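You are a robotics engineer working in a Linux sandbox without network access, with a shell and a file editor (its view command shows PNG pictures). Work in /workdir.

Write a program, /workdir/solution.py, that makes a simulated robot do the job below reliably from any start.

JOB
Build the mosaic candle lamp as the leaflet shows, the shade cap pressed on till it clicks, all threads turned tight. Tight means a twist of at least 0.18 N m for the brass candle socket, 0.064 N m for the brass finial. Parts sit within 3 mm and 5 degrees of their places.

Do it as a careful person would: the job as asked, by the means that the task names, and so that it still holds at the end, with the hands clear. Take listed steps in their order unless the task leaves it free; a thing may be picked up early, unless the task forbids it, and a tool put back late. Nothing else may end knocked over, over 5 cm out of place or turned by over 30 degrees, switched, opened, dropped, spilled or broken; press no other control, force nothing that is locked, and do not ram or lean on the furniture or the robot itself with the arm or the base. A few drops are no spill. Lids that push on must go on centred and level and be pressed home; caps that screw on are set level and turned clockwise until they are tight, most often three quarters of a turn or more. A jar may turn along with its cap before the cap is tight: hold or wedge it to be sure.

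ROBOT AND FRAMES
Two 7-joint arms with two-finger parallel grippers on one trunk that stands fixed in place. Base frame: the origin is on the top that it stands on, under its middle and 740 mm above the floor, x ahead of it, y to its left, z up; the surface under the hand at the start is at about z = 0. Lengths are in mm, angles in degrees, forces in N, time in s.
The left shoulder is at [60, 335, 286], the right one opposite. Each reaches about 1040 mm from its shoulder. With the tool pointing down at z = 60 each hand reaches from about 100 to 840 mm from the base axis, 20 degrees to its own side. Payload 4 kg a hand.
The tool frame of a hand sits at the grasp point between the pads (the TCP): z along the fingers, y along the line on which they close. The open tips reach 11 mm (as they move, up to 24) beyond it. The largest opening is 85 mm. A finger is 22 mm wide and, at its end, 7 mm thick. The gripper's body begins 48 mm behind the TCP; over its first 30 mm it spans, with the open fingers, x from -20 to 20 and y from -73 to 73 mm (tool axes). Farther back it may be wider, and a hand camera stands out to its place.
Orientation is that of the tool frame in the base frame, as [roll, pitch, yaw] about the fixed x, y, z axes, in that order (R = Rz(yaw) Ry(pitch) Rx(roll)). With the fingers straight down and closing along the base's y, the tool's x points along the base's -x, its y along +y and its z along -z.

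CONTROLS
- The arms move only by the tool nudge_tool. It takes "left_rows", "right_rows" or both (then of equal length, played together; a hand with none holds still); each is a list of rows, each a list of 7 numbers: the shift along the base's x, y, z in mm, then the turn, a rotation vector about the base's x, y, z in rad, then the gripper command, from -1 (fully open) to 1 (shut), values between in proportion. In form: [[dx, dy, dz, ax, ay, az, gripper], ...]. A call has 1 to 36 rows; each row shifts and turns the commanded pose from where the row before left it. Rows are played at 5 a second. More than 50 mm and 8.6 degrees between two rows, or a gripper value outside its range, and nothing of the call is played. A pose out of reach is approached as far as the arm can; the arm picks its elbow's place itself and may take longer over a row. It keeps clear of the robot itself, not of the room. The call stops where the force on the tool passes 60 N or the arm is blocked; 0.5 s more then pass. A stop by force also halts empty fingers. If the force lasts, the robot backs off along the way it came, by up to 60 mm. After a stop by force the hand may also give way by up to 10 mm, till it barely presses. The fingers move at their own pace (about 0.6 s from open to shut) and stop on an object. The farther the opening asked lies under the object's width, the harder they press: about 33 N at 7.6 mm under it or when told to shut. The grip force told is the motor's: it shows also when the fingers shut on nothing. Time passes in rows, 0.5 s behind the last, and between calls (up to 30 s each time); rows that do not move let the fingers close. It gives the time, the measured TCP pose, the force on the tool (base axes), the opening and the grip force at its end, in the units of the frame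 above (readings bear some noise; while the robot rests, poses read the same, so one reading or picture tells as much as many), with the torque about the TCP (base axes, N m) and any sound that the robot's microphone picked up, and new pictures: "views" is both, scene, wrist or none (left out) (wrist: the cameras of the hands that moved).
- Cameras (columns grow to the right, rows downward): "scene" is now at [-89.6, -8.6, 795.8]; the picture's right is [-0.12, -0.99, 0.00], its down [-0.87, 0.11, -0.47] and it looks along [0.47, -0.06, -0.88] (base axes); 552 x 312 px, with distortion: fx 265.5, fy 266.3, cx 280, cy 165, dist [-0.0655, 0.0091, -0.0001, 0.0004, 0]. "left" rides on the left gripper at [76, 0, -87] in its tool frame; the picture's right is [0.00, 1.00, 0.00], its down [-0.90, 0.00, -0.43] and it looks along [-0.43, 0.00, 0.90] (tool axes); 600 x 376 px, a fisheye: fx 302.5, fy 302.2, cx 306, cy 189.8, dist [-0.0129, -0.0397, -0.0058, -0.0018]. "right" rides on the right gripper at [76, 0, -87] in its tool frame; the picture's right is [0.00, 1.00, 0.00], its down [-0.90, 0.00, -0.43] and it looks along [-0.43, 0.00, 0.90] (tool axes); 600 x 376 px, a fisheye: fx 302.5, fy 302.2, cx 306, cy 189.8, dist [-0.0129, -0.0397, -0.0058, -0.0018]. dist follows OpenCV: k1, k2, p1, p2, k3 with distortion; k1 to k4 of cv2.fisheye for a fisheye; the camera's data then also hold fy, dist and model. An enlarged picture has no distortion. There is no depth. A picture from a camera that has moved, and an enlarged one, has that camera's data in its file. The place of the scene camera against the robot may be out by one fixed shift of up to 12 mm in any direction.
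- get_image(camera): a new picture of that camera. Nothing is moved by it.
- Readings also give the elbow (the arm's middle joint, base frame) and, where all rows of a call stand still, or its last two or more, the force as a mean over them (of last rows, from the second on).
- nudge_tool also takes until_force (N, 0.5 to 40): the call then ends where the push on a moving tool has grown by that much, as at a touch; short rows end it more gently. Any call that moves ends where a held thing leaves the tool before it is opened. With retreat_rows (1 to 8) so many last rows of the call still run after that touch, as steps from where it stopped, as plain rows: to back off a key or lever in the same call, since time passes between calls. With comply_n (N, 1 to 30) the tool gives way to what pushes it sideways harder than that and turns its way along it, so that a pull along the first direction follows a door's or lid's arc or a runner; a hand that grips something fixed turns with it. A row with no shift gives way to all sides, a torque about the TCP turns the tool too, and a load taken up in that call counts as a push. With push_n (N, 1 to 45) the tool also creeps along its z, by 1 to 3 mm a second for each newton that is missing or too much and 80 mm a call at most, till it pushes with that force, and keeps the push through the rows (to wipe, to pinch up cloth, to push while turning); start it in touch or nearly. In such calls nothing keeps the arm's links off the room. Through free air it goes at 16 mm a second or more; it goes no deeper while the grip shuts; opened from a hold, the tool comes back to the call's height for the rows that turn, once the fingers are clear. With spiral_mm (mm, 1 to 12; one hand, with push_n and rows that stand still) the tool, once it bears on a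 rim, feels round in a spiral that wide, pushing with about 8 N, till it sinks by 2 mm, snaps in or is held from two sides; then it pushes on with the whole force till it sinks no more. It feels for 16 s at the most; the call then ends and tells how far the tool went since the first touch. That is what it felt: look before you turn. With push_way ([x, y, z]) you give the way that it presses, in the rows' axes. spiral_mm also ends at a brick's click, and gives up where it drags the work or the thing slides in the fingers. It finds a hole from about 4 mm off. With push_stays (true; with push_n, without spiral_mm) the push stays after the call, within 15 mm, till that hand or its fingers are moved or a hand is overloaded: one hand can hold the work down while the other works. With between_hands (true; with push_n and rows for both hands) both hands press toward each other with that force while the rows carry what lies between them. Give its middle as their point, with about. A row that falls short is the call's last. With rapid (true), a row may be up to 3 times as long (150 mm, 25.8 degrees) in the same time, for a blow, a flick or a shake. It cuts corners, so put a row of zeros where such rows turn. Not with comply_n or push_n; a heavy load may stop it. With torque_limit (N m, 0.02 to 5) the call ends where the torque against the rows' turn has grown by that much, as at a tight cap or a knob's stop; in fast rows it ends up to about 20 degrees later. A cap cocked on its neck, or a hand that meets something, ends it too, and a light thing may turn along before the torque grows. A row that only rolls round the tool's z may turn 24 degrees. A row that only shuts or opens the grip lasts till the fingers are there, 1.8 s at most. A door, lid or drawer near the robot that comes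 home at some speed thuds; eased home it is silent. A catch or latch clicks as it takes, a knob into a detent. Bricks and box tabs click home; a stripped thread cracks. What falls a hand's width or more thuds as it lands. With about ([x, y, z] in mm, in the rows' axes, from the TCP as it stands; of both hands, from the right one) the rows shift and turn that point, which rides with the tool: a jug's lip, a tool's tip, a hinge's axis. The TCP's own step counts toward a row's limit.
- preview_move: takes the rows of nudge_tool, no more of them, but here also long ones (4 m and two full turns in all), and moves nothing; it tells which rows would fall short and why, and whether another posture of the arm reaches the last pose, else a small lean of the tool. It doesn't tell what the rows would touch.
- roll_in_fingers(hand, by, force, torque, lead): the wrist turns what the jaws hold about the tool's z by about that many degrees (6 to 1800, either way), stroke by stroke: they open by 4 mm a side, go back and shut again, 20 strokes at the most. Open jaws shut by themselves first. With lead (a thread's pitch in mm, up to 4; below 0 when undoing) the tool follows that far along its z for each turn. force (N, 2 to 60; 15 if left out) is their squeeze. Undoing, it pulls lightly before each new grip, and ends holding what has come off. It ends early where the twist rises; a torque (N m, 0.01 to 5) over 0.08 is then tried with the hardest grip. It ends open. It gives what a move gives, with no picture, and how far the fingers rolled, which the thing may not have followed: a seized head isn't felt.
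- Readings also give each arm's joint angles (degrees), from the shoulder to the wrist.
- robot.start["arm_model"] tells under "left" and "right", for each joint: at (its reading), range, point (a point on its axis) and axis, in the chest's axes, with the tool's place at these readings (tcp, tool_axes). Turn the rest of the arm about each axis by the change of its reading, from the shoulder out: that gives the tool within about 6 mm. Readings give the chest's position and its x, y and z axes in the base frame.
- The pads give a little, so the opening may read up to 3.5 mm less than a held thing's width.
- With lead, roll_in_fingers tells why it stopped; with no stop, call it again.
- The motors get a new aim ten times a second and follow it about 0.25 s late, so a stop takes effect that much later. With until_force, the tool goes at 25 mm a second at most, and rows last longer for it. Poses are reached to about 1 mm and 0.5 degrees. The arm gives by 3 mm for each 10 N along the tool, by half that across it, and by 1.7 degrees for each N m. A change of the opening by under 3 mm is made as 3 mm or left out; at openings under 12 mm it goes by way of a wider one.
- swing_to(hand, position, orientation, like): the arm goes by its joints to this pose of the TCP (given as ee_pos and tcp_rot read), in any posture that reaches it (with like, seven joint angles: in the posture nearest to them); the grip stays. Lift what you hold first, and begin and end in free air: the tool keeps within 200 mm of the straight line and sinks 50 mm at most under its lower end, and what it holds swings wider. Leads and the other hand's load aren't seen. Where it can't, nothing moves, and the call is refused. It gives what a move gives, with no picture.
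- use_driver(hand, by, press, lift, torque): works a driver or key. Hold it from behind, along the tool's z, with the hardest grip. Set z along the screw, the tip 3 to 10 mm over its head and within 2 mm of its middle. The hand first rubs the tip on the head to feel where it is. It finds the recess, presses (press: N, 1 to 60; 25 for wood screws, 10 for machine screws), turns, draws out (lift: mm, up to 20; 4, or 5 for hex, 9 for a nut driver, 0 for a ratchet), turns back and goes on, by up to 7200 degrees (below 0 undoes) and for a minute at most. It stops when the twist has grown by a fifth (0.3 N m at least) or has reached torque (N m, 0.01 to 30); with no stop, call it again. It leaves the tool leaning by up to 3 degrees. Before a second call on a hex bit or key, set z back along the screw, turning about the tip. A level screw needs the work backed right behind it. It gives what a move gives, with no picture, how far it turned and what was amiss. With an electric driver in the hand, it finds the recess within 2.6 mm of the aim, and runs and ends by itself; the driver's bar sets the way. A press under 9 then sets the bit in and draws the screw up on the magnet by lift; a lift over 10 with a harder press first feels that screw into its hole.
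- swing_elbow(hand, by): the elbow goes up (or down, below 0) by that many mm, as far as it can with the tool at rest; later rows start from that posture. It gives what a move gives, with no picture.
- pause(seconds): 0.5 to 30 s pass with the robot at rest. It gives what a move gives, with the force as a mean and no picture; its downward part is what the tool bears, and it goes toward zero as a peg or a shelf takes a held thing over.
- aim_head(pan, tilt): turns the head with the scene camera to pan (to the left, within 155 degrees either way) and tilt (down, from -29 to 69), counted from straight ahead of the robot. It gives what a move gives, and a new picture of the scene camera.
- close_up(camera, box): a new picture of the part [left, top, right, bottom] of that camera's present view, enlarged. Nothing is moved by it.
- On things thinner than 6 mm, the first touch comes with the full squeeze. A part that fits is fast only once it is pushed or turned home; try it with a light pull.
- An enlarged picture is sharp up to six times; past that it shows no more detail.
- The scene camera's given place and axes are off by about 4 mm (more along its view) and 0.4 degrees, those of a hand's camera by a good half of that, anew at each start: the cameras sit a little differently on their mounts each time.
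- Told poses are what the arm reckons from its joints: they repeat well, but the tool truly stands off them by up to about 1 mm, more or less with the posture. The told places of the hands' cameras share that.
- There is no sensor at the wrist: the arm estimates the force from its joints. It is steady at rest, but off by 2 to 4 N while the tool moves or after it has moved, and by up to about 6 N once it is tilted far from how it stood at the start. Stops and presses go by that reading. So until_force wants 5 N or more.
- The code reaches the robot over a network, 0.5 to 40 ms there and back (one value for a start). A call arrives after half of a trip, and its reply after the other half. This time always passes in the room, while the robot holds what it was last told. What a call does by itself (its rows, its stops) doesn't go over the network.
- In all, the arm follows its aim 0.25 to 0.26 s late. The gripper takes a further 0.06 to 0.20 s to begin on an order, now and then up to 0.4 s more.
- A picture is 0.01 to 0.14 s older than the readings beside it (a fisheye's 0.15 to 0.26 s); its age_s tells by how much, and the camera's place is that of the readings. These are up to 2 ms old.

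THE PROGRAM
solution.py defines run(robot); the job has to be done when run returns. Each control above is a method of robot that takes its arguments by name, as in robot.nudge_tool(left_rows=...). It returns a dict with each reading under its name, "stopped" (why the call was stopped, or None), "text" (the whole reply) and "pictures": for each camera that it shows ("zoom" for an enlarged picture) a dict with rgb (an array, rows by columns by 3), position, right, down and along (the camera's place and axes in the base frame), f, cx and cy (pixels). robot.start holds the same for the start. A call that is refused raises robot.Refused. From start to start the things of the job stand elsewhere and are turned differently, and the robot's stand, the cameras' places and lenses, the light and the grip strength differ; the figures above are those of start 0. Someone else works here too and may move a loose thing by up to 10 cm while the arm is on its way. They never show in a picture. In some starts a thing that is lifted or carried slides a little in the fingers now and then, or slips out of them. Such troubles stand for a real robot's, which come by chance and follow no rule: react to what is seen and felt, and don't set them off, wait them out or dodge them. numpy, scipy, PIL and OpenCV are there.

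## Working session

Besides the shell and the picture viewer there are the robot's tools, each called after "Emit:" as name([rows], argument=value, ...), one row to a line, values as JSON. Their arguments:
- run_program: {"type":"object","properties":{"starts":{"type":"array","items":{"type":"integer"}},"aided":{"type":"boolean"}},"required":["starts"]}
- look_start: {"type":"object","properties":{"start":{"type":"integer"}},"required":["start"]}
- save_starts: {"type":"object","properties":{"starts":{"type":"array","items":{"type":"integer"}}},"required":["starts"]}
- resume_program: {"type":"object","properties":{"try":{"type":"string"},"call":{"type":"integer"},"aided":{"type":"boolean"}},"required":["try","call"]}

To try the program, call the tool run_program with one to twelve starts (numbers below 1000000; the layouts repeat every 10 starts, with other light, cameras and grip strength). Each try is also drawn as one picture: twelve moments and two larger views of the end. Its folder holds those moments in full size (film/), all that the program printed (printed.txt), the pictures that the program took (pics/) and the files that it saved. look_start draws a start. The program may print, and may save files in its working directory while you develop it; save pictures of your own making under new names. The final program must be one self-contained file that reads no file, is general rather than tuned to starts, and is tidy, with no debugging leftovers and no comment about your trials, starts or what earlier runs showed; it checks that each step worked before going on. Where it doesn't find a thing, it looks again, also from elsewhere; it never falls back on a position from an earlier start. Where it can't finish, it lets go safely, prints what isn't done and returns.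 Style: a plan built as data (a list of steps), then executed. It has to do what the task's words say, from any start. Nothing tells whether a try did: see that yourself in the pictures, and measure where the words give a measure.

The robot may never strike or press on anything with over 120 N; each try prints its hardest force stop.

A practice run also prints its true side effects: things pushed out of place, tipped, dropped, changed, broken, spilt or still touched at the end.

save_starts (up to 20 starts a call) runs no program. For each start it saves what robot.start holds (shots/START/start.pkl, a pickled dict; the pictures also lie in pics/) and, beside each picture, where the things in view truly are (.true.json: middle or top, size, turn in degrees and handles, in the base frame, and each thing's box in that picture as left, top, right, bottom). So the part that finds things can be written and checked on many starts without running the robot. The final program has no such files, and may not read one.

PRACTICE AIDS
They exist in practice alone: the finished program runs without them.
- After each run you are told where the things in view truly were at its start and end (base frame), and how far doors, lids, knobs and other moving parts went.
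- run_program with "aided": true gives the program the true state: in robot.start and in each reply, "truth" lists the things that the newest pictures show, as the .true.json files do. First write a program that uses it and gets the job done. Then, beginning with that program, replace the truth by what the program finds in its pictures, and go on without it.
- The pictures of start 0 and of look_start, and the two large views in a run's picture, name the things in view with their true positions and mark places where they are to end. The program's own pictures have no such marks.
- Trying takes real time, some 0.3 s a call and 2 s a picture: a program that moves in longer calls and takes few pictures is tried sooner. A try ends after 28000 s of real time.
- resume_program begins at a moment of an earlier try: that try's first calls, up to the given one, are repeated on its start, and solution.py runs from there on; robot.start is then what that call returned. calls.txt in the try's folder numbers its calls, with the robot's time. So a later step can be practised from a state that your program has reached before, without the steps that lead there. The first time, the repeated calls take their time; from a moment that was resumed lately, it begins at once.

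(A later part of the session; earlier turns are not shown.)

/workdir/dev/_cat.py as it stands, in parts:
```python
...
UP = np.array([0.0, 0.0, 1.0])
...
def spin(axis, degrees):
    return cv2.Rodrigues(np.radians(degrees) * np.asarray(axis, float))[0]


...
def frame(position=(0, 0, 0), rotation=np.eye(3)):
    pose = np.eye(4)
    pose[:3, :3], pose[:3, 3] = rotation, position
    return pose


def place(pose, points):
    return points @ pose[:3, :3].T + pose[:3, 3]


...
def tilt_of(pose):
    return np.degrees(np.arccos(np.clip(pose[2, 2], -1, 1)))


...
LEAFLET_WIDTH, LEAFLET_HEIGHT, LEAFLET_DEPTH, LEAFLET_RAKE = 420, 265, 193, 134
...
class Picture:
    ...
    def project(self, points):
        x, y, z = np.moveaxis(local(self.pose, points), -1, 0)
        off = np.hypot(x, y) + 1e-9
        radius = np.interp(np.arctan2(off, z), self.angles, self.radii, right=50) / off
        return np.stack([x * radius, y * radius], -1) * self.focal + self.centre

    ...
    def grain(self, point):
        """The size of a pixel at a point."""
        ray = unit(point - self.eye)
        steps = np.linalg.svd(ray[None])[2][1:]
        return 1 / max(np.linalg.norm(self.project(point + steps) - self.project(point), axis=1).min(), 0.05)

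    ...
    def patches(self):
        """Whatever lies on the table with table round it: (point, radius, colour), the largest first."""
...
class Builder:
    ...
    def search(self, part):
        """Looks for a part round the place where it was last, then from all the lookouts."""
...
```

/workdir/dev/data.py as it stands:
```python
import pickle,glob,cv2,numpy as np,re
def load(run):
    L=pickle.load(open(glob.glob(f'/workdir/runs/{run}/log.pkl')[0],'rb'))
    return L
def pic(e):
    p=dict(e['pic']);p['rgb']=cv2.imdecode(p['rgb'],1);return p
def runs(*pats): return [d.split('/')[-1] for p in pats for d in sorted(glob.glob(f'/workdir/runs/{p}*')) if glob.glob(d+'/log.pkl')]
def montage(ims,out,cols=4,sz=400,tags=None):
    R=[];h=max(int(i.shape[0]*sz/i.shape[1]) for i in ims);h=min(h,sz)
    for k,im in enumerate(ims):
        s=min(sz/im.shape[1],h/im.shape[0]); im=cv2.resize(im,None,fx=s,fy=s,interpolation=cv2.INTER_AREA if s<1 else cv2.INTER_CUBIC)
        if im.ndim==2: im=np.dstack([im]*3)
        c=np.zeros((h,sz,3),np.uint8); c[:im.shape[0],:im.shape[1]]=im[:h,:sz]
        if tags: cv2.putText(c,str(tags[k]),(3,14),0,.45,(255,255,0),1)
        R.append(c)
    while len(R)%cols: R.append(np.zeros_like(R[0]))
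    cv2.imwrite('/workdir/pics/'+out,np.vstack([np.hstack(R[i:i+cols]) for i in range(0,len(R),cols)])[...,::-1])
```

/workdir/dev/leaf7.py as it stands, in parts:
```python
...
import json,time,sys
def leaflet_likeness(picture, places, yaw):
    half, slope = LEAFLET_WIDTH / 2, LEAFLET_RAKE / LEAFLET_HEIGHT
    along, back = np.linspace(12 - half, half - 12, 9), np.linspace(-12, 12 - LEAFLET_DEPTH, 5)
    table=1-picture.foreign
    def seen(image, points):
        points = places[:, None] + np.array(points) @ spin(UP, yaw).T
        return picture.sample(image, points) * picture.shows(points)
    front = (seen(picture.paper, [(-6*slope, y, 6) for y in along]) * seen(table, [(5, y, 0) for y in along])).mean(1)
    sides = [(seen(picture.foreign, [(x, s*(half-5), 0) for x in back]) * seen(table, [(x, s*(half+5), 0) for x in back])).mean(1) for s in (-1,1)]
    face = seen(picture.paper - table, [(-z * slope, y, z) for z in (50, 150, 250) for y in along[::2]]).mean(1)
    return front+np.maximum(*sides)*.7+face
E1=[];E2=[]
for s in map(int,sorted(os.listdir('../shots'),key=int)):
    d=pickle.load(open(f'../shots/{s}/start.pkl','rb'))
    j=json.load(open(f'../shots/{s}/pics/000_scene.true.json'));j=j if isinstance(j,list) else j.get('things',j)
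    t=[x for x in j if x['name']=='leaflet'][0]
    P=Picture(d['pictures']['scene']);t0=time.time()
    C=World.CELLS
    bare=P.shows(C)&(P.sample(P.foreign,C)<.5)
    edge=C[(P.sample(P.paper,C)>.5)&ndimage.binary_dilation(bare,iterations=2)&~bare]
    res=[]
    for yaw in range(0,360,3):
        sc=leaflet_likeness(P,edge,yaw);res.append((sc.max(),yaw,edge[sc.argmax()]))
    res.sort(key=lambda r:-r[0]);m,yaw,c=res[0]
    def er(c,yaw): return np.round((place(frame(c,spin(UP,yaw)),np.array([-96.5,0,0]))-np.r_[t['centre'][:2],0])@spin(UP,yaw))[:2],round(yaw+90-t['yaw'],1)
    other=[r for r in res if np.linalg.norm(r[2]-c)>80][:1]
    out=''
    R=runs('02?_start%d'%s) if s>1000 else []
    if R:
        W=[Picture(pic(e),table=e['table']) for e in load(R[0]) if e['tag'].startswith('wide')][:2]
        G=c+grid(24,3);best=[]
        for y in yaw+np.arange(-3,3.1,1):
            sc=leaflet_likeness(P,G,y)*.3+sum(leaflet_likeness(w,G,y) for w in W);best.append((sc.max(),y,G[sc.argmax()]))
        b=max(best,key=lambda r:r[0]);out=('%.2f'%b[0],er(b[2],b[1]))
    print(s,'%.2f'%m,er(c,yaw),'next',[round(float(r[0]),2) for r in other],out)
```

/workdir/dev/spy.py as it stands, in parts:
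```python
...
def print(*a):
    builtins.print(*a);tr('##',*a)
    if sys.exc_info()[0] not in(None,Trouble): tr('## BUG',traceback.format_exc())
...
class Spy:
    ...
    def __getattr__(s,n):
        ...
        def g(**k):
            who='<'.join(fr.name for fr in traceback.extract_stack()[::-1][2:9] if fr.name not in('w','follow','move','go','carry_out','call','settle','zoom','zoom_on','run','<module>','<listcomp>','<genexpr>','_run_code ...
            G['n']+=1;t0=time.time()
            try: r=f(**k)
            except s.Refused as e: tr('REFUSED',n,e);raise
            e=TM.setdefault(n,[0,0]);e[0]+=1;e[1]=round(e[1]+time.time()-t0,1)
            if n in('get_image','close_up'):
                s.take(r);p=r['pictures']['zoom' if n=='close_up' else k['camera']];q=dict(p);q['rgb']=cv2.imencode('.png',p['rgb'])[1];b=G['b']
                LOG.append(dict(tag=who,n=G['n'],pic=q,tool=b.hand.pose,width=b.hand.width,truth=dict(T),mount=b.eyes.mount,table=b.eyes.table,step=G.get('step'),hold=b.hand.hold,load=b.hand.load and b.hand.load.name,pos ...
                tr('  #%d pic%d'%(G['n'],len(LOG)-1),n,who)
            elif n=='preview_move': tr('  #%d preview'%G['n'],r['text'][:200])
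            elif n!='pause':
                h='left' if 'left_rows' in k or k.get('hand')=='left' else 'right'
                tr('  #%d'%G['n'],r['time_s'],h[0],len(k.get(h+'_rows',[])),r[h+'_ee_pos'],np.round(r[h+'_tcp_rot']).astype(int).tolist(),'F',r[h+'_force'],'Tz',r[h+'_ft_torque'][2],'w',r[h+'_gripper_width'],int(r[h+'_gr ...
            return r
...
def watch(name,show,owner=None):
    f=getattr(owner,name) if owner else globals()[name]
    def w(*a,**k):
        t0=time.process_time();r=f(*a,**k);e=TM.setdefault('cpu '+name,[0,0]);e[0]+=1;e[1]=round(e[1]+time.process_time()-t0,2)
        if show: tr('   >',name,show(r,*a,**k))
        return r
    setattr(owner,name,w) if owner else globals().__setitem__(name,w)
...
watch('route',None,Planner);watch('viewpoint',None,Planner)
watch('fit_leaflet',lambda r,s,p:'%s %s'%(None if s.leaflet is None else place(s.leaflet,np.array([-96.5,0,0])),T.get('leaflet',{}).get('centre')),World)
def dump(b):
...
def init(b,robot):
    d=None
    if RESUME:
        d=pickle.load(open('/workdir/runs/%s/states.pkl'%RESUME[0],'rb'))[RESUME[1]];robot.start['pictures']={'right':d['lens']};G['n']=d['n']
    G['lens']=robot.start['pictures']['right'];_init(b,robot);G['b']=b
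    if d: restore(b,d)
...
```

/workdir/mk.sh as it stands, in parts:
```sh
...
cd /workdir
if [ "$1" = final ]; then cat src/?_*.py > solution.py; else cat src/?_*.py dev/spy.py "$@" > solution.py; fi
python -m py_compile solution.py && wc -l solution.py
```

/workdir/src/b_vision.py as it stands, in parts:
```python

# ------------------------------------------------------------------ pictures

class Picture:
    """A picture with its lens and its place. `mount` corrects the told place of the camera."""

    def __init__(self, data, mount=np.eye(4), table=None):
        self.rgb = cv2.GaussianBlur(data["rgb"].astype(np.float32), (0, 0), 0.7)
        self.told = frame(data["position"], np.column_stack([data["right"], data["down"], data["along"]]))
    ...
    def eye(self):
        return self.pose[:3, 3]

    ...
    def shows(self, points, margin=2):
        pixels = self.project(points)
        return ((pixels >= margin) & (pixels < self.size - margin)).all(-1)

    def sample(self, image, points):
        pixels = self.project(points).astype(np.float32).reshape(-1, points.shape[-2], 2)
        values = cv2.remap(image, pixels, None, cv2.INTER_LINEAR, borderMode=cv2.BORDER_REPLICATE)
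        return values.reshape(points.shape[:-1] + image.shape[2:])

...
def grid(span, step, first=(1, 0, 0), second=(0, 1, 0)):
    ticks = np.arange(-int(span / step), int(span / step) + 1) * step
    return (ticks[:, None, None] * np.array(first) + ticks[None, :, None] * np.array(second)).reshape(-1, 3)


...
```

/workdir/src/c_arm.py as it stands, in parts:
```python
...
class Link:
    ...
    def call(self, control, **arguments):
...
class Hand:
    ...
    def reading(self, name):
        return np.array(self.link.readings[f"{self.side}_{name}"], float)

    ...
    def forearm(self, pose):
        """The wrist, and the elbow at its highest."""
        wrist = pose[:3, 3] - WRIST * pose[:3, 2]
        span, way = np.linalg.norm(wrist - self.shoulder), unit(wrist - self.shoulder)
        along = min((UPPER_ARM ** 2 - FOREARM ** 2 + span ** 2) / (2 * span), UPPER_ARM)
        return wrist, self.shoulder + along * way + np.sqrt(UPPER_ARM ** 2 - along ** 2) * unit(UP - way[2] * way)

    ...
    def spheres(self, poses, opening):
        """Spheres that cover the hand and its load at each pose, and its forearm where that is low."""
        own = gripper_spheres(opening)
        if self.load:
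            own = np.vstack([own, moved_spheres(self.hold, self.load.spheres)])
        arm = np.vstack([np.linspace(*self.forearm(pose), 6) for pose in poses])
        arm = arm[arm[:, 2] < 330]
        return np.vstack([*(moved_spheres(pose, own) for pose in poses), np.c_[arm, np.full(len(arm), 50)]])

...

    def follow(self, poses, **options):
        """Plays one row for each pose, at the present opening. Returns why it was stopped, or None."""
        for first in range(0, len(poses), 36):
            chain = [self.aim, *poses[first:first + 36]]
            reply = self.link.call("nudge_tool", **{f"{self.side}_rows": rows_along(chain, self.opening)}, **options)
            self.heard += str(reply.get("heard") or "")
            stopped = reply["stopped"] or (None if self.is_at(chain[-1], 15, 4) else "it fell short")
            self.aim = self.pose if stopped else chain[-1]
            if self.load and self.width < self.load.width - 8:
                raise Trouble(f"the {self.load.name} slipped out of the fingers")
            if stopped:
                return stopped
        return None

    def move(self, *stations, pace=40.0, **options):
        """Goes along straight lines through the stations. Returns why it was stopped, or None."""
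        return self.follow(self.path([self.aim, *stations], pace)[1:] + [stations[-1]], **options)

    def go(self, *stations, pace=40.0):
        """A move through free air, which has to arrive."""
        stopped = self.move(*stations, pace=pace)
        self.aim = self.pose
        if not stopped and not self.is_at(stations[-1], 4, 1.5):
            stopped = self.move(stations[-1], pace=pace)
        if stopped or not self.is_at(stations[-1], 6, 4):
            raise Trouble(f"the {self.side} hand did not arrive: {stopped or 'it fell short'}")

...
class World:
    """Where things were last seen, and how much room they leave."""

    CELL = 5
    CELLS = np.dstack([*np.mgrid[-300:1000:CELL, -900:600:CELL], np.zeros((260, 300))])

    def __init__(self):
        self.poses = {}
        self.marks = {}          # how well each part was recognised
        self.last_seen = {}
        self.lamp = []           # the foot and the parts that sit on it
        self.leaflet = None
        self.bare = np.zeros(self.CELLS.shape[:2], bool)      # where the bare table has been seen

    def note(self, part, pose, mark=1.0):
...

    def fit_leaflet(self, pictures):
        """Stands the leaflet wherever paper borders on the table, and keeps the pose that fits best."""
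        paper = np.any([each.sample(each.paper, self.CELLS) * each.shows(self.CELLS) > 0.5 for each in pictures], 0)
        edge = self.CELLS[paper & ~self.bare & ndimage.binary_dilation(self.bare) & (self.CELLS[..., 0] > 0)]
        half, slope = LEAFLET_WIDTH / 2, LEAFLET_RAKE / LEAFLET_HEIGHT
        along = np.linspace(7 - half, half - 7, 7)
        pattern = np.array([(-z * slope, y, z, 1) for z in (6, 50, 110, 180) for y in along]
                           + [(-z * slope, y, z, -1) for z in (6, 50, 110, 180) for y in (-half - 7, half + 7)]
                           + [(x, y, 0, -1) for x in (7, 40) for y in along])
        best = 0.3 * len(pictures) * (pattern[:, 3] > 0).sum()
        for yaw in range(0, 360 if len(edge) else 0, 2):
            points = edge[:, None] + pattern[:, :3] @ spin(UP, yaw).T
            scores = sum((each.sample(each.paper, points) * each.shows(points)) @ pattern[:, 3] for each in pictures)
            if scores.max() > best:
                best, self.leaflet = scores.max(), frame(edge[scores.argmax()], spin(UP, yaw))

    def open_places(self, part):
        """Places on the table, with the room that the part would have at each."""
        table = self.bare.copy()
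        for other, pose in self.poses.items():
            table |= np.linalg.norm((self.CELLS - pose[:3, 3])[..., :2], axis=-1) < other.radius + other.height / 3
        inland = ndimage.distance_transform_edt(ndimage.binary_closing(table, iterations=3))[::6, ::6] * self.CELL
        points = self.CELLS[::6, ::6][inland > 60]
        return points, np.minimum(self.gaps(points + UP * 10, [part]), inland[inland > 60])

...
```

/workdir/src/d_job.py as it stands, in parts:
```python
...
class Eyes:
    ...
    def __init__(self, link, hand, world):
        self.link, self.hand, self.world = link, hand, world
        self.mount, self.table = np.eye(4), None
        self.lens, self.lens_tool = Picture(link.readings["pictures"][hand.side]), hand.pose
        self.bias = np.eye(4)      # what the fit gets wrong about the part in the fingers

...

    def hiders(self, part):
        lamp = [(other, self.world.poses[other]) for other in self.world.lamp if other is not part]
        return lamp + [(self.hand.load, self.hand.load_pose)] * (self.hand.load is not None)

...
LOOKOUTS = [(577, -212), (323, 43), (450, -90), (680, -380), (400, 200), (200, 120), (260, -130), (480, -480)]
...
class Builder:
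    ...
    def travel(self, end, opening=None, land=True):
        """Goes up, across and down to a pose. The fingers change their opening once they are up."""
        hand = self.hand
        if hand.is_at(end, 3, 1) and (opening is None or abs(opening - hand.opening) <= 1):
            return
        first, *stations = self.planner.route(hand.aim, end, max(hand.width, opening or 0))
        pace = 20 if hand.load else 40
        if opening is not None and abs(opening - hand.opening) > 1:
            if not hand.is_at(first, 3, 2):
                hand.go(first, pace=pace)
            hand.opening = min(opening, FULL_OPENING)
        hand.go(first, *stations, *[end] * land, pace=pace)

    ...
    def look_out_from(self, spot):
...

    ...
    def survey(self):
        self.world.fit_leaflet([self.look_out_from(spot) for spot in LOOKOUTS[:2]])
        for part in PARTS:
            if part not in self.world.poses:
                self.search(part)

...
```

```bash
cd /workdir && python - <<'E'
import re
p='src/b_vision.py';s=open(p).read()
s+='''

def leaflet_likeness(picture, places, yaw):
    """For each place, how well the picture shows the leaflet's face there, and the table round its base."""
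    half, slope, table = LEAFLET_WIDTH / 2, LEAFLET_RAKE / LEAFLET_HEIGHT, 1 - picture.foreign
    along, back = np.linspace(12 - half, half - 12, 9), np.linspace(-12, 12 - LEAFLET_DEPTH, 5)

    def seen(image, pattern):
        points = places[:, None] + np.array(pattern) @ spin(UP, yaw).T
        return picture.sample(image, points) * picture.shows(points)

    face = seen(picture.paper - table, [(-z * slope, y, z) for z in (50, 150, 250) for y in along[::2]])
    front = seen(picture.paper, [(-6 * slope, y, 6) for y in along]) * seen(table, [(5, y, 0) for y in along])
    sides = [seen(picture.foreign, [(x, side * (half - 5), 0) for x in back])
             * seen(table, [(x, side * (half + 5), 0) for x in back]) for side in (-1, 1)]
    return face.mean(1) + front.mean(1) + 0.7 * np.mean(sides, axis=2).max(0)


def find_leaflet(overview, closer):
    """The leaflet's pose, roughly from an overview and then finely from closer pictures; None if it isn't seen."""
    def best(places, yaws, weights):
        scores = np.array([sum(weight * leaflet_likeness(picture, places, yaw) for picture, weight in weights)
                           for yaw in yaws])
        i, j = np.unravel_index(scores.argmax(), scores.shape)
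        return scores[i, j], places[j], yaws[i]

    bare = overview.shows(CELLS) & (overview.sample(overview.foreign, CELLS) < 0.5)
    rim = CELLS[ndimage.binary_dilation(bare, iterations=2) & ~bare]
    score, point, yaw = best(rim, np.arange(0, 360, 3), [(overview, 1)])
    if score < 1.6:
        return None
    _, point, yaw = best(point + grid(24, 3), yaw + np.arange(-3, 4), [(overview, 0.3), *product(closer, [1])])
    return frame(point, spin(UP, yaw))
'''
s=s.replace('''# ------------------------------------------------------------------ pictures

''','''# ------------------------------------------------------------------ pictures

CELL = 5
CELLS = np.dstack([*np.mgrid[-300:1000:CELL, -900:600:CELL], np.zeros((260, 300))])      # a map of the table top


''')
open(p,'w').write(s)
p='src/c_arm.py';s=open(p).read()
a=s.index('    def fit_leaflet');b=s.index('    def open_places');s=s[:a]+s[b:]
s=s.replace('''    CELL = 5
    CELLS = np.dstack([*np.mgrid[-300:1000:CELL, -900:600:CELL], np.zeros((260, 300))])

''','').replace('self.CELLS','CELLS').replace('self.CELL','CELL')
s=s.replace('''        """Spheres that cover the hand and its load at each pose, and its forearm where that is low."""''','''        """Spheres that cover the hand and its load at each pose, and the arm where that is low."""''')
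s=s.replace('''        arm = np.vstack([np.linspace(*self.forearm(pose), 6) for pose in poses])
        arm = arm[arm[:, 2] < 330]
''','''        arm = np.vstack([[*np.linspace(wrist, elbow, 6), *np.linspace(elbow, self.shoulder, 11)[1:8]]
                         for wrist, elbow in map(self.forearm, poses)])
        arm = arm[arm[:, 2] < 345]
''')
s=s.replace('''    def follow(self, poses, **options):
        """Plays one row for each pose, at the present opening. Returns why it was stopped, or None."""
        for first in range(0, len(poses), 36):
            chain = [self.aim, *poses[first:first + 36]]
''','''    def follow(self, poses, leaning=False, **options):
        """Plays one row for each pose, at the present opening. Returns why it was stopped, or None.

        A leaning hand lets the elbow sag, so it goes a few rows at a time, and the elbow is lifted in between.
        """
        batch = 7 if leaning else 36
        for first in range(0, len(poses), batch):
            chain = [self.aim, *poses[first:first + batch]]
''')
s=s.replace('''                return stopped
        return None

    def move(''','''                return stopped
            sag = self.forearm(self.pose)[1][2] - self.reading("elbow")[2]
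            if leaning and sag > 20 and self.reading("elbow")[2] < 520:
                self.link.call("swing_elbow", hand=self.side, by=float(sag))
        return None

    def move(''')
s=s.replace('''    def go(self, *stations, pace=40.0):
        """A move through free air, which has to arrive."""
        stopped = self.move(*stations, pace=pace)
''','''    def go(self, *stations, pace=40.0, leaning=False):
        """A move through free air, which has to arrive."""
        stopped = self.move(*stations, pace=pace, leaning=leaning)
''')
open(p,'w').write(s)
p='src/d_job.py';s=open(p).read()
s=s.replace('''        hand.go(first, *stations, *[end] * land, pace=pace)''','''        hand.go(first, *stations, *[end] * land, pace=pace, leaning=min(tilt_of(first), tilt_of(end)) < 150)''')
s=s.replace('''        self.world.fit_leaflet([self.look_out_from(spot) for spot in LOOKOUTS[:2]])
''','''        self.eyes.sight_leaflet([self.look_out_from(spot) for spot in LOOKOUTS[:2]])
''')
s=s.replace('''        self.bias = np.eye(4)      # what''','''        self.overview = Picture(link.readings["pictures"]["scene"])
        self.bias = np.eye(4)      # what''')
s=s.replace('''    def hiders(self, part):''','''    def sight_leaflet(self, pictures):
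        self.world.leaflet = find_leaflet(self.overview, pictures)
        if self.world.leaflet is None:
            self.overview = Picture(self.link.call("get_image", camera="scene")["pictures"]["scene"])
            self.world.leaflet = find_leaflet(self.overview, pictures)

    def hiders(self, part):''')
open(p,'w').write(s)
p='dev/spy.py';s=open(p).read()
s=s.replace("watch('fit_leaflet',lambda r,s,p:'%s %s'%(None if s.leaflet is None else place(s.leaflet,np.array([-96.5,0,0])),T.get('leaflet',{}).get('centre')),World)","watch('find_leaflet',lambda r,*a:'%s %s'%(None if r is None else place(r,np.array([-96.5,0,0])),T.get('leaflet',{}).get('centre')))")
s=s.replace("robot.start['pictures']={'right':d['lens']}","robot.start['pictures']={'right':d['lens'],'scene':d['lens']}")
s=s.replace("who[:40],(r['stopped']","'el',int(r[h+'_elbow'][2]),n if n=='swing_elbow' else who[:40],(r['stopped']")
open(p,'w').write(s)
E
cd dev; cat > leaf8.py <<'E'
from lib import *
import json,time
for s in map(int,sorted(os.listdir('../shots'),key=int)):
    d=pickle.load(open(f'../shots/{s}/start.pkl','rb'))
    j=json.load(open(f'../shots/{s}/pics/000_scene.true.json'));j=j if isinstance(j,list) else j.get('things',j)
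    t=[x for x in j if x['name']=='leaflet'][0];R=runs('02?_start%d'%s) if s>1000 else []
    W=[Picture(pic(e),table=e['table']) for e in load(R[0]) if e['tag'].startswith('wide')][:2] if R else []
    t0=time.time();L=find_leaflet(Picture(d['pictures']['scene']),W)
    print(s,int(np.linalg.norm(place(L,np.array([-96.5,0,0]))[:2]-t['centre'][:2])),round(time.time()-t0),end=' | ')
E
python leaf8.py; grep -n "##" ../runs/025_start102[046]/trace.txt | cut -c9-200
```

```text
0 5 5 | 1 15 5 | 2 8 5 | 3 4 4 | 4 5 4 | 5 6 4 | 6 12 4 | 7 9 4 | 8 9 4 | 9 1 5 | 10 8 4 | 11 23 4 | 12 4 4 | 13 12 4 | 14 9 4 | 15 12 4 | 16 5 4 | 17 1 4 | 18 15 4 | 19 3 5 | 20 3 4 | 21 12 4 | 22 7 5 | 23 4 4 | 24 10 5 | 25 7 5 | 26 10 5 | 27 5 4 | 28 13 4 | 29 6 4 | 30 10 5 | 31 26 5 | 32 9 5 | 33 13 4 | 34 4 4 | 35 10 4 | 36 11 4 | 37 12 4 | 38 10 4 | 39 11 4 | 1010 1 4 | 1011 5 4 | 1012 2 4 | 1013 4 3 | 1014 3 4 | 1015 1 4 | 1016 4 4 | 1017 1 4 | 1018 4 4 | 1019 2 4 | 1020 2 4 | 1021 2 4 | 1022 1 5 | 1023 4 4 | 1024 4 5 | 1025 11 4 | 1026 2 4 | 1027 4 4 | 025_start1020/trace.txt:48:## While trying to measure the foot: the pictures of the foot do not agree.
025_start1020/trace.txt:74:## DROP dome [ 540.2 -171.9  198.9]
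025_start1020/trace.txt:77:## While trying to slide the dome onto the rod: the dome slipped out of the fingers.
025_start1020/trace.txt:101:## While trying to slide the dome onto the rod: the dome is not on the lamp.
025_start1020/trace.txt:186:## While trying to slide the dome onto the rod: the dome is nowhere to be seen.
025_start1020/trace.txt:279:## While trying to slide the dome onto the rod: the dome is nowhere to be seen.
025_start1020/trace.txt:358:## While trying to slide the dome onto the rod: the dome is nowhere to be seen.
025_start1020/trace.txt:414:## While trying to slide the dome onto the rod: the right hand did not arrive: it fell short.
025_start1020/trace.txt:420:## Not done: slide the dome onto the rod; slide the blue bead onto the rod; slide the baluster onto the rod; slide the red bead onto the rod; slide the shade ring o
025_start1024/trace.txt:230:## DROP shade ring [432.8 -85.3 197.2]
025_start1024/trace.txt:233:## While trying to slide the shade ring onto the rod: the shade ring slipped out of the fingers.
025_start1024/trace.txt:257:## While trying to slide the shade ring onto the rod: the shade ring is not on the lamp.
025_start1024/trace.txt:433:## DROP shade [261.2  61.  150. ]
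025_start1024/trace.txt:436:## While trying to set the shade in its ring: the shade slipped out of the fingers.
025_start1024/trace.txt:458:## While trying to set the shade in its ring: the right hand shut to 0 mm, not on the shade.
025_start1024/trace.txt:510:## While trying to set the shade in its ring: the shade is nowhere to be seen.
025_start1024/trace.txt:553:## While trying to set the shade in its ring: the shade is nowhere to be seen.
025_start1024/trace.txt:593:## While trying to set the shade in its ring: the shade is nowhere to be seen.
025_start1024/trace.txt:636:## While trying to set the shade in its ring: the shade is nowhere to be seen.
025_start1024/trace.txt:642:## Not done: set the shade in its ring; set the cap on the shade; press the cap until it clicks; start the finial on the cap; turn the finial tight; check the lamp;
025_start1026/trace.txt:227:## DROP red bead [ 543.7 -181.2   51. ]
025_start1026/trace.txt:230:## While trying to slide the red bead onto the rod: the red bead slipped out of the fingers.
025_start1026/trace.txt:306:## DROP shade ring [389.5 -13.5 178.9]
025_start1026/trace.txt:309:## While trying to slide the shade ring onto the rod: the shade ring slipped out of the fingers.
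025_start1026/trace.txt:333:## While trying to slide the shade ring onto the rod: the shade ring is not on the lamp.
025_start1026/trace.txt:403:## DROP candle socket [425.4 -97.9 213.6]
025_start1026/trace.txt:406:## While trying to start the candle socket on the rod: the candle socket slipped out of the fingers.
025_start1026/trace.txt:430:## While trying to start the candle socket on the rod: the candle socket is not on the lamp.
025_start1026/trace.txt:452:## While trying to start the candle socket on the rod: the hand can't get at the candle socket.
025_start1026/trace.txt:466:## While trying to start the candle socket on the rod: the hand can't get at the candle socket.
025_start1026/trace.txt:480:## While trying to start the candle socket on the rod: the hand can't get at the candle socket.
025_start1026/trace.txt:497:## While trying to start the candle socket on the rod: the hand can't get at the candle socket.
025_start1026/trace.txt:503:## Not done: start the candle socket on the rod; turn the candle socket tight; stand the candle in its socket; set the shade in its ring; set the cap on the shade; 
```

```bash
cd /workdir && sed -n 433,490p runs/025_start1024/trace.txt | cut -c1-200; echo; sed -n 430,452p runs/025_start1026/trace.txt | cut -c1-200
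```

```text
## DROP shade [261.2  61.  150. ]
  #291 567.0 r 16 [392.1, -49.1, 150.0] [-180, 0, 43] F [-0.1, 0.2, -0.6] Tz 0.06 w 0.0 18 q [38, 27, -3, 102, 1, 50, 2] travel<carry_to_lamp<lower_onto_lamp<put   
  #292 567.7 r 1 [391.9, -48.9, 150.3] [-180, 0, 43] F [-0.1, 0.3, -0.6] Tz 0.06 w 0.0 18 q [38, 27, -3, 102, 1, 50, 2] travel<carry_to_lamp<lower_onto_lamp   
## While trying to set the shade in its ring: the shade slipped out of the fingers.
  #293 568.8 r 1 [391.9, -48.9, 150.3] [-180, 0, 43] F [0.1, 0.4, -0.5] Tz 0.07 w 14.1 0 q [38, 27, -3, 102, 1, 50, 2] grip<empty_hands<carry   
  #294 570.0 r 3 [392.0, -48.0, 180.6] [180, 0, 56] F [0.4, 1.1, -1.7] Tz -0.01 w 85.1 0 q [36, 25, -6, 99, 3, 56, 12] travel<search<locate   
CHANGE mosaic lamp shade [204.0, 109.0, 59.0] -> [232.0, 86.0, 59.0] tilt 0
  #296 pic105 get_image wide<look_over<search<locate<fetch<put_on
  #297 pic106 close_up look_over<search<locate<fetch<put_on
   > recognise upright of 1 at [184.9  99.6]: shade 0.58 [232.6  87.7  -0. ] err [ 0.6  1.7 -0. ] tilt 0.0/0
   > recognise fallen of 1 at [184.9  99.6]: shade 0.58 [232.6  87.7  -0. ] err [ 0.6  1.7 -0. ] tilt 0.0/0
  #298 pic107 close_up look_over<search<locate<fetch<put_on
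   > recognise upright of 1 at [  89.9 -120.6]: shade 0.08 [149.6 -79.3   0. ] err [ -82.4 -165.3    0. ] tilt 0.0/0
   > recognise fallen of 1 at [  89.9 -120.6]: shade 0.11 [ 168.7 -123.1   56.2] err [-104.4 -166.8   -5.1] tilt 92.2/0
  #299 581.7 r 7 [231.3, 87.4, 217.0] [180, 0, 83] F [-0.6, 0.1, 0.1] Tz 0.04 w 85.1 0 q [56, 25, -16, 92, 8, 64, 8] travel<look_at<locate   
  #301 pic108 get_image wide<look_over<locate<fetch<put_on<carry
  #302 pic109 close_up look_over<locate<fetch<put_on<carry
   > recognise upright of 1 at [ -14.  -117.9]: shade 0.12 [  6.3 -85.5  -0. ] err [-225.7 -171.5   -0. ] tilt 0.0/0
   > recognise fallen of 1 at [ -14.  -117.9]: shade 0.24 [  54.1 -110.5   54. ] err [-226.4 -162.9   -5.1] tilt 90.1/0
  #303 pic110 close_up locate<fetch<put_on<carry
   > recognise upright of 1 at [232.6  87.7]: shade 0.66 [232.2  87.2   0. ] err [0.2 1.2 0. ] tilt 0.0/0
   > recognise fallen of 1 at [232.6  87.7]: shade 0.66 [232.2  87.2   0. ] err [0.2 1.2 0. ] tilt 0.0/0
  #304 593.0 r 3 [232.7, 86.5, 165.1] [-180, 0, 83] F [0.5, 0.8, -0.6] Tz 0.14 w 63.1 0 q [58, 29, -14, 98, 8, 54, 8] travel<take<fetch   
  #305 595.6 r 10 [231.2, 87.6, 124.6] [180, 0, 83] F [-0.5, 0.6, 0.6] Tz -0.04 w 63.1 0 q [58, 32, -14, 101, 10, 48, 7] approach<take<fetch<put_on   
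  #306 597.1 r 1 [231.2, 87.6, 124.7] [180, 0, 83] F [-0.3, 0.6, 0.6] Tz -0.03 w 0.0 18 q [58, 32, -14, 101, 10, 48, 7] grip<close_on<take<fetch<put_on   
## While trying to set the shade in its ring: the right hand shut to 0 mm, not on the shade.
  #307 598.2 r 1 [231.2, 87.6, 124.6] [180, 0, 83] F [-0.4, 0.4, 0.7] Tz -0.03 w 14.1 0 q [58, 32, -14, 101, 10, 48, 7] grip<empty_hands<carry   
  #308 599.6 r 4 [232.9, 87.6, 218.0] [-180, 0, 82] F [0.8, 2.5, -0.8] Tz -0.14 w 84.7 0 q [56, 25, -16, 92, 7, 64, 9] travel<look_at<locate   
CHANGE mosaic lamp shade [232.0, 86.0, 59.0] -> [164.0, 251.0, 50.0] tilt 124
  #310 pic111 get_image wide<look_over<locate<fetch<put_on<carry
  #311 pic112 close_up look_over<locate<fetch<put_on<carry
   > recognise upright of 1 at [ 380.8 -134.1]: shade 0.14 [375.2 -69.6   0. ] err [ 211.2 -320.6    9. ] tilt 0.0/124
   > recognise fallen of 1 at [ 380.8 -134.1]: shade 0.14 [ 421.9 -130.5   70.3] err [ 216.6 -343.     3.1] tilt 106.9/124
  #312 606.2 r 2 [232.1, 86.9, 179.7] [180, 0, 83] F [-0.4, 0.3, 1.7] Tz 0.21 w 84.7 0 q [57, 28, -15, 96, 8, 57, 8] travel<search<locate   
  #314 pic113 get_image wide<look_over<search<locate<fetch<put_on
  #315 pic114 close_up look_over<search<locate<fetch<put_on
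   > recognise upright of 1 at [ 368.2 -101.5]: shade 0.10 [352.4 -66.9  -0. ] err [ 188.4 -317.9    9. ] tilt 0.0/124
   > recognise fallen of 1 at [ 368.2 -101.5]: shade 0.15 [376.   11.6  71. ] err [ 202.8 -294.9    3. ] tilt 107.8/124
  #316 615.6 r 13 [232.0, 87.2, 300.2] [-180, 0, -7] F [-0.3, 0.2, -0.3] Tz 0.0 w 84.7 0 q [70, 20, 3, 83, -1, 77, -73] travel<search<locate   
  #318 pic115 get_image wide<look_over<search<locate<fetch<put_on
  #319 620.0 r 13 [578.1, -212.1, 359.1] [180, -20, 28] F [-1.2, 0.0, 0.5] Tz 0.05 w 84.7 0 q [20, 16, 15, 81, -13, 65, 26] travel<look_out_from<search   
  #321 pic116 get_image wide<look_over<look_out_from<search<locate<fetch<put_on
  #322 623.8 r 11 [322.2, 43.5, 360.5] [180, -20, 70] F [-0.4, -0.8, -0.6] Tz 0.06 w 84.7 0 q [44, 6, -7, 94, -7, 61, 22] travel<look_out_from<search   
  #324 pic117 get_image wide<look_over<look_out_from<search<locate<fetch<put_on
  #325 626.6 r 6 [451.3, -90.9, 360.2] [-180, -20, 47] F [0.9, 0.8, -0.4] Tz -0.1 w 84.7 0 q [30, 7, 4, 93, -9, 62, 24] travel<look_out_from<search   
  #327 pic118 get_image wide<look_over<look_out_from<search<locate<fetch<put_on
  #328 pic119 close_up look_over<look_out_from<search<locate<fetch<put_on
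   > recognise upright of 1 at [100.  -65.9]: shade 0.13 [134.  -67.1   0. ] err [ -30.  -318.1    9. ] tilt 0.0/124
   > recognise fallen of 1 at [100.  -65.9]: shade 0.18 [ 84.6 -15.1  55.4] err [ -49.7 -317.1    4. ] tilt 91.3/124
  #329 pic120 close_up look_over<look_out_from<search<locate<fetch<put_on
   > recognise upright of 1 at [ 507.6 -332.6]: shade 0.13 [ 492.4 -310.7   -0. ] err [ 328.4 -561.7    9. ] tilt 0.0/124
   > recognise fallen of 1 at [ 507.6 -332.6]: shade 0.33 [ 543.3 -322.8   66. ] err [ 322.  -568.6    3. ] tilt 102.7/124
  #330 639.5 r 11 [679.5, -380.1, 359.6] [180, -20, 11] F [2.6, 0.3, 0.1] Tz 0.02 w 84.7 0 q [4, 30, 21, 62, -20, 72, 28] travel<look_out_from<search   
  #332 pic121 get_image wide<look_over<look_out_from<search<locate<fetch<put_on
  #333 644.7 r 18 [400.9, 201.1, 359.5] [180, -20, 72] F [0.4, -0.3, 0.8] Tz -0.01 w 84.7 0 q [54, 31, 0, 58, -6, 72, 19] travel<look_out_from<search   
  #335 pic122 get_image wide<look_over<look_out_from<search<locate<fetch<put_on
  #336 pic123 close_up look_over<look_out_from<search<locate<fetch<put_on
   > recognise upright of 1 at [72.1 74.3]: shade 0.13 [106.6  90.3   0. ] err [ -57.4 -160.7    9. ] tilt 0.0/124

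## While trying to start the candle socket on the rod: the candle socket is not on the lamp.
  #277 404.9 r 1 [480.2, -145.7, 190.1] [-180, 0, -34] F [0.7, 1.2, 0.2] Tz -0.02 w 85.3 0 q [28, 26, 6, 95, -3, 59, -55] grip<empty_hands<carry   
  #278 407.8 r 11 [434.5, -114.9, 179.9] [-180, 0, 46] F [1.0, 0.4, -0.7] Tz 0.01 w 85.3 0 q [20, 25, -14, 100, 7, 56, 9] travel<search<locate   
  #280 pic117 get_image wide<look_over<search<locate<fetch<put_on
  #281 pic118 close_up look_over<search<locate<fetch<put_on
   > recognise upright of 1 at [ 129.6 -146. ]: shade 0.08 [ 174.7 -117.8    0. ] err [ -22.3 -208.8    0. ] tilt 0.0/0
   > recognise fallen of 1 at [ 129.6 -146. ]: shade 0.30 [ 196.4 -167.    53.9] err [ -20.8 -202.6   -5.1] tilt 90.0/0
  #282 pic119 close_up look_over<search<locate<fetch<put_on
   > recognise upright of 3 at [306.8 -54.2]: finial 0.30 [301.2 -51.2  -0. ] err [12.2 23.8  0.1] tilt 0.0/0
   > recognise fallen of 1 at [306.8 -54.2]: candle socket 0.95 [321.7 -62.2  14.7] err [-0.8 -0.4  0.1] tilt 84.4/86
  #283 416.2 r 7 [311.5, -54.8, 130.9] [180, 0, 63] F [0.5, 0.9, -1.6] Tz -0.1 w 85.3 0 q [33, 24, -19, 115, 12, 43, 3] travel<look_at<locate   
  #285 pic120 get_image wide<look_over<locate<fetch<put_on<carry
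  #286 pic121 close_up look_over<locate<fetch<put_on<carry
   > recognise upright of 1 at [  79.5 -142. ]: shade 0.08 [120.9 -91.6  -0. ] err [ -76.1 -182.6   -0. ] tilt 0.0/0
   > recognise fallen of 1 at [  79.5 -142. ]: shade 0.08 [120.9 -91.6  -0. ] err [ -76.1 -182.6   -0. ] tilt 0.0/0
  #287 pic122 close_up locate<fetch<put_on<carry
   > recognise upright of 3 at [312.4 -55.1]: candle socket 0.43 [314.1 -50.8   0. ] err [ 3.1  2.2 -1.5] tilt 0.0/86
   > recognise fallen of 1 at [312.4 -55.1]: candle socket 0.82 [322.  -62.9  14.7] err [-0.6 -1.3 -0.2] tilt 85.7/86
  #288 425.9 r 13 [313.7, -56.2, 129.2] [-180, 0, -27] F [1.9, 1.9, -1.0] Tz -0.04 w 85.3 0 q [50, 23, 4, 116, -2, 41, -72] travel<look_at<locate   
  #290 pic123 close_up locate<fetch<put_on<carry
   > recognise upright of 3 at [312.6 -55.9]: candle socket 0.40 [310.4 -54.7  -0. ] err [-0.6 -1.7 -1.5] tilt 0.0/86
   > recognise fallen of 1 at [312.6 -55.9]: candle socket 0.89 [321.9 -62.9  14.8] err [-0.6 -1.2 -0. ] tilt 85.4/86
## While trying to start the candle socket on the rod: the hand can't get at the candle socket.
```

```bash
cd /workdir/dev && cat > v1.py <<'E'
from lib import *
import sys
r=sys.argv[1];L=load(r);ims=[];tags=[]
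for i in map(int,sys.argv[2:]):
    e=L[i];P=Picture(pic(e),e['mount'],e['table']);im=np.uint8(P.rgb).copy()
    if e['tag'].startswith('wide'):
        for pt,rad,col in P.patches():
            uv=P.project(pt);cv2.circle(im,tuple(np.int32(uv)),int(rad/P.grain(pt)),(255,0,255),1);cv2.putText(im,'%s %d'%(col[:4],rad),tuple(np.int32(uv)),0,.35,(255,255,0))
    ims.append(im);tags.append(i)
montage(ims,'v1.png',3,600,tags)
E
python v1.py 025_start1024 110 111 115 117 122 125; grep -n "pic12[4-7]" -A2 ../runs/025_start1024/trace.txt | cut -c1-180
```

```text
492:  #337 pic124 close_up look_over<look_out_from<search<locate<fetch<put_on
493-   > recognise upright of 1 at [565.8 -32.3]: shade 0.11 [533.7  16.7   0. ] err [ 369.7 -234.3    9. ] tilt 0.0/124
494-   > recognise fallen of 1 at [565.8 -32.3]: shade 0.27 [488.2 -44.2  40.7] err [ 378.3 -275.8    4.1] tilt 76.9/124
495:  #338 pic125 close_up look_over<look_out_from<search<locate<fetch<put_on
496-   > recognise upright of 1 at [150.6 141.1]: shade 0.16 [168.1 154.2  -0. ] err [  4.1 -96.8   9. ] tilt 0.0/124
497-   > recognise fallen of 1 at [150.6 141.1]: shade 0.21 [105.7 170.4  73.7] err [ -4.2 -91.7   3. ] tilt 110.5/124
--
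499:  #341 pic126 get_image wide<look_over<look_out_from<search<locate<fetch<put_on
500:  #342 pic127 close_up look_over<look_out_from<search<locate<fetch<put_on
501-   > recognise upright of 1 at [427.1 -66.7]: shade 0.10 [413.6 -44.9   0. ] err [ 249.6 -295.9    9. ] tilt 0.0/124
502-   > recognise fallen of 1 at [427.1 -66.7]: shade 0.26 [340.5 -76.6  40.4] err [ 223.6 -294.8    4. ] tilt 76.7/124
```

View /workdir/pics/v1.png

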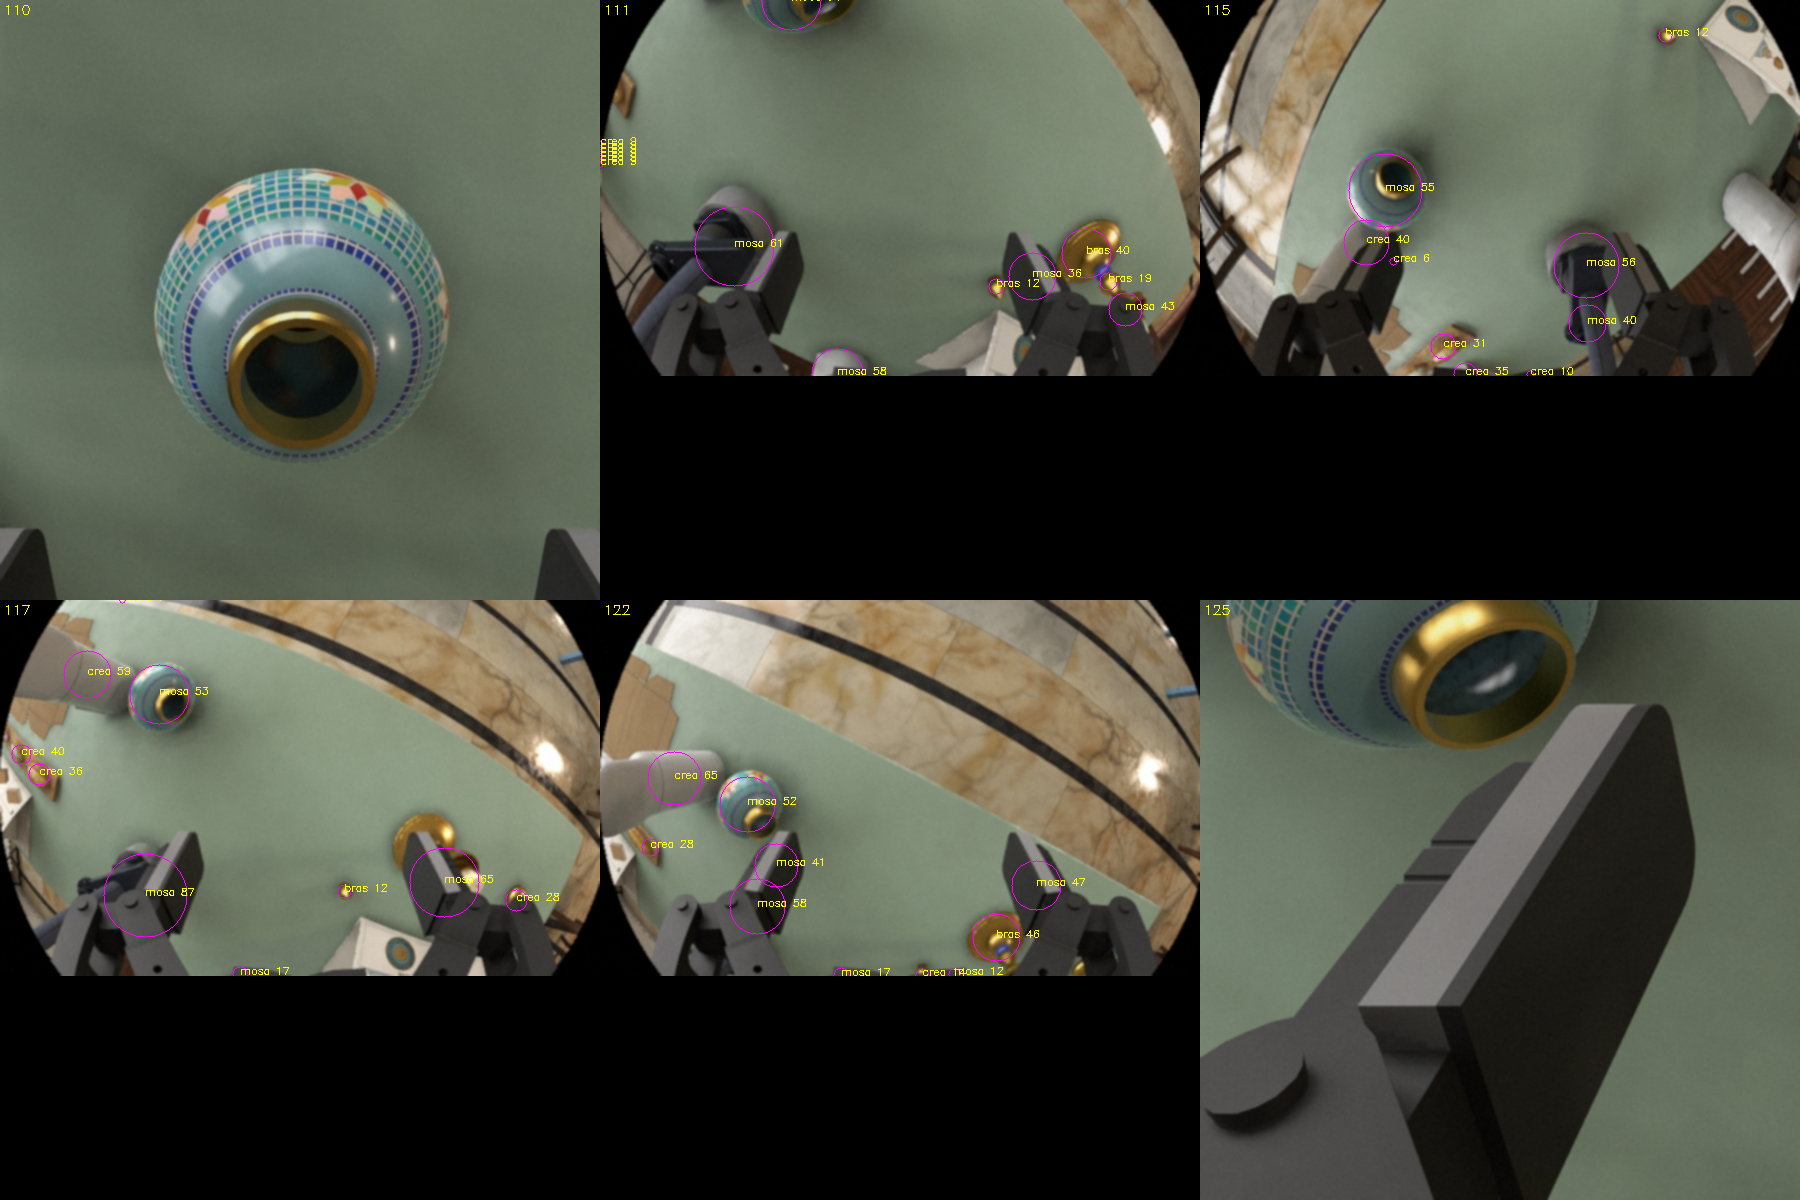

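```bash
cd /workdir/dev && cat > moves.py <<'E'
import glob,re,numpy as np,sys
for f in sorted(sum([glob.glob(f'../runs/{r}_*/trace.txt') for r in sys.argv[1:]],[])):
    L=open(f).read().split('\n');last='';hist=[]
    for i,l in enumerate(L):
        if l.startswith('  #') and ' r ' in l: hist.append(l)
        m=re.match(r'CHANGE (.*) (\[.*\]) -> (\[.*\]) tilt (\d+)',l)
        if m:
            a,b=np.array(eval(m.group(2))),np.array(eval(m.group(3)))
            if abs(a[2]-b[2])<1.5 and a[2]<70 and np.linalg.norm(a-b)>12 and not any('slipped' in x for x in L[max(i-45,0):i]):
                h=hist[-1];p=np.array(eval(re.search(r'\[.*?\]',h).group(0)));p0=np.array(eval(re.search(r'\[.*?\]',hist[-2]).group(0)))
                print(f.split('/')[2],m.group(1),'by %d'%np.linalg.norm(a-b),'hand dist %d -> %d'%(np.linalg.norm(p0-a),np.linalg.norm(p-a)),re.search(r'\] (\D\S*<\S*)',h).group(1))
E
python moves.py 01? 02?
```

```text
Traceback (most recent call last):
  File "/workdir/dev/moves.py", line 10, in <module>
    h=hist[-1];p=np.array(eval(re.search(r'\[.*?\]',h).group(0)));p0=np.array(eval(re.search(r'\[.*?\]',hist[-2]).group(0)))
      ~~~~^^^^
IndexError: list index out of range
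```

```bash
cd /workdir/dev && sed -i 's/if abs(a\[2\]-b\[2\])<1.5/if len(hist)>1 and abs(a[2]-b[2])<1.5/' moves.py && python moves.py 020 021 022 023 024 025 2>&1 | tail -40
```

```text
023_start1001 red bead by 89 hand dist 41 -> 109 travel<look_at<locate<fetch
023_start1004 blue bead by 81 hand dist 42 -> 108 travel<look_at<locate<fetch
023_start1008 brass baluster by 67 hand dist 10 -> 119 travel<look_at<locate<fetch
023_start1009 brass dome by 75 hand dist 37 -> 109 travel<look_at<locate<fetch
024_start1012 brass baluster by 80 hand dist 10 -> 118 travel<look_at<locate<fetch
024_start1015 brass baluster by 71 hand dist 11 -> 119 travel<look_at<locate<fetch
024_start1017 brass dome by 68 hand dist 36 -> 108 travel<look_at<locate<fetch
025_start1020 brass lamp foot by 65 hand dist 191 -> 121 travel<measure_foot
```

```bash
cd /workdir/dev && cat > slips.py <<'E'
import glob,re,numpy as np,sys
for f in sorted(glob.glob('../runs/0*/trace.txt')):
    L=open(f).read().split('\n')
    for i,l in enumerate(L):
        if l.startswith('## While') and ('slipped' in l or 'shifted too' in l) and not any('## DROP' in x for x in L[max(i-4,0):i]):
            print(f.split('/')[2],l[18:])
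            for x in [x for x in L[max(i-12,0):i] if x.startswith('  #') and ' r ' in x][-4:]: print('     ',re.sub(r'F \[.*?\] Tz \S+|q \[.*?\]','',x)[:130])
            nm=[x for x in L[i:i+60] if x.startswith('CHANGE')][:1];print('     ',nm)
E
python slips.py; cat ../runs/024_start1010/printed.txt | tail -5
```

```text
022_start0  set the cap on the shade: the shade cap slipped out of the fingers.
        #301 473.1 r 3 [611.2, -388.2, 65.3] [180, 0, 9]  w 72.0 0  travel<take<fetch<put_on  
        #302 475.4 r 9 [611.6, -388.4, 26.3] [180, 0, 9]  w 72.0 0  approach<take<fetch<put_on  
        #303 477.0 r 1 [611.7, -388.6, 26.5] [180, 0, 9]  w 52.0 32  grip<close_on<take<fetch<put_on  
        #306 479.8 r 11 [582.5, -349.7, 51.6] [180, 0, 20]  w 0.0 13  travel<carry_to_lamp<lower_onto_lamp<put row 5 : the held thing le
      ['CHANGE brass shade cap [612.0, -388.0, 18.0] -> [610.0, -368.0, 18.0] tilt 0']
The lamp is built.
```

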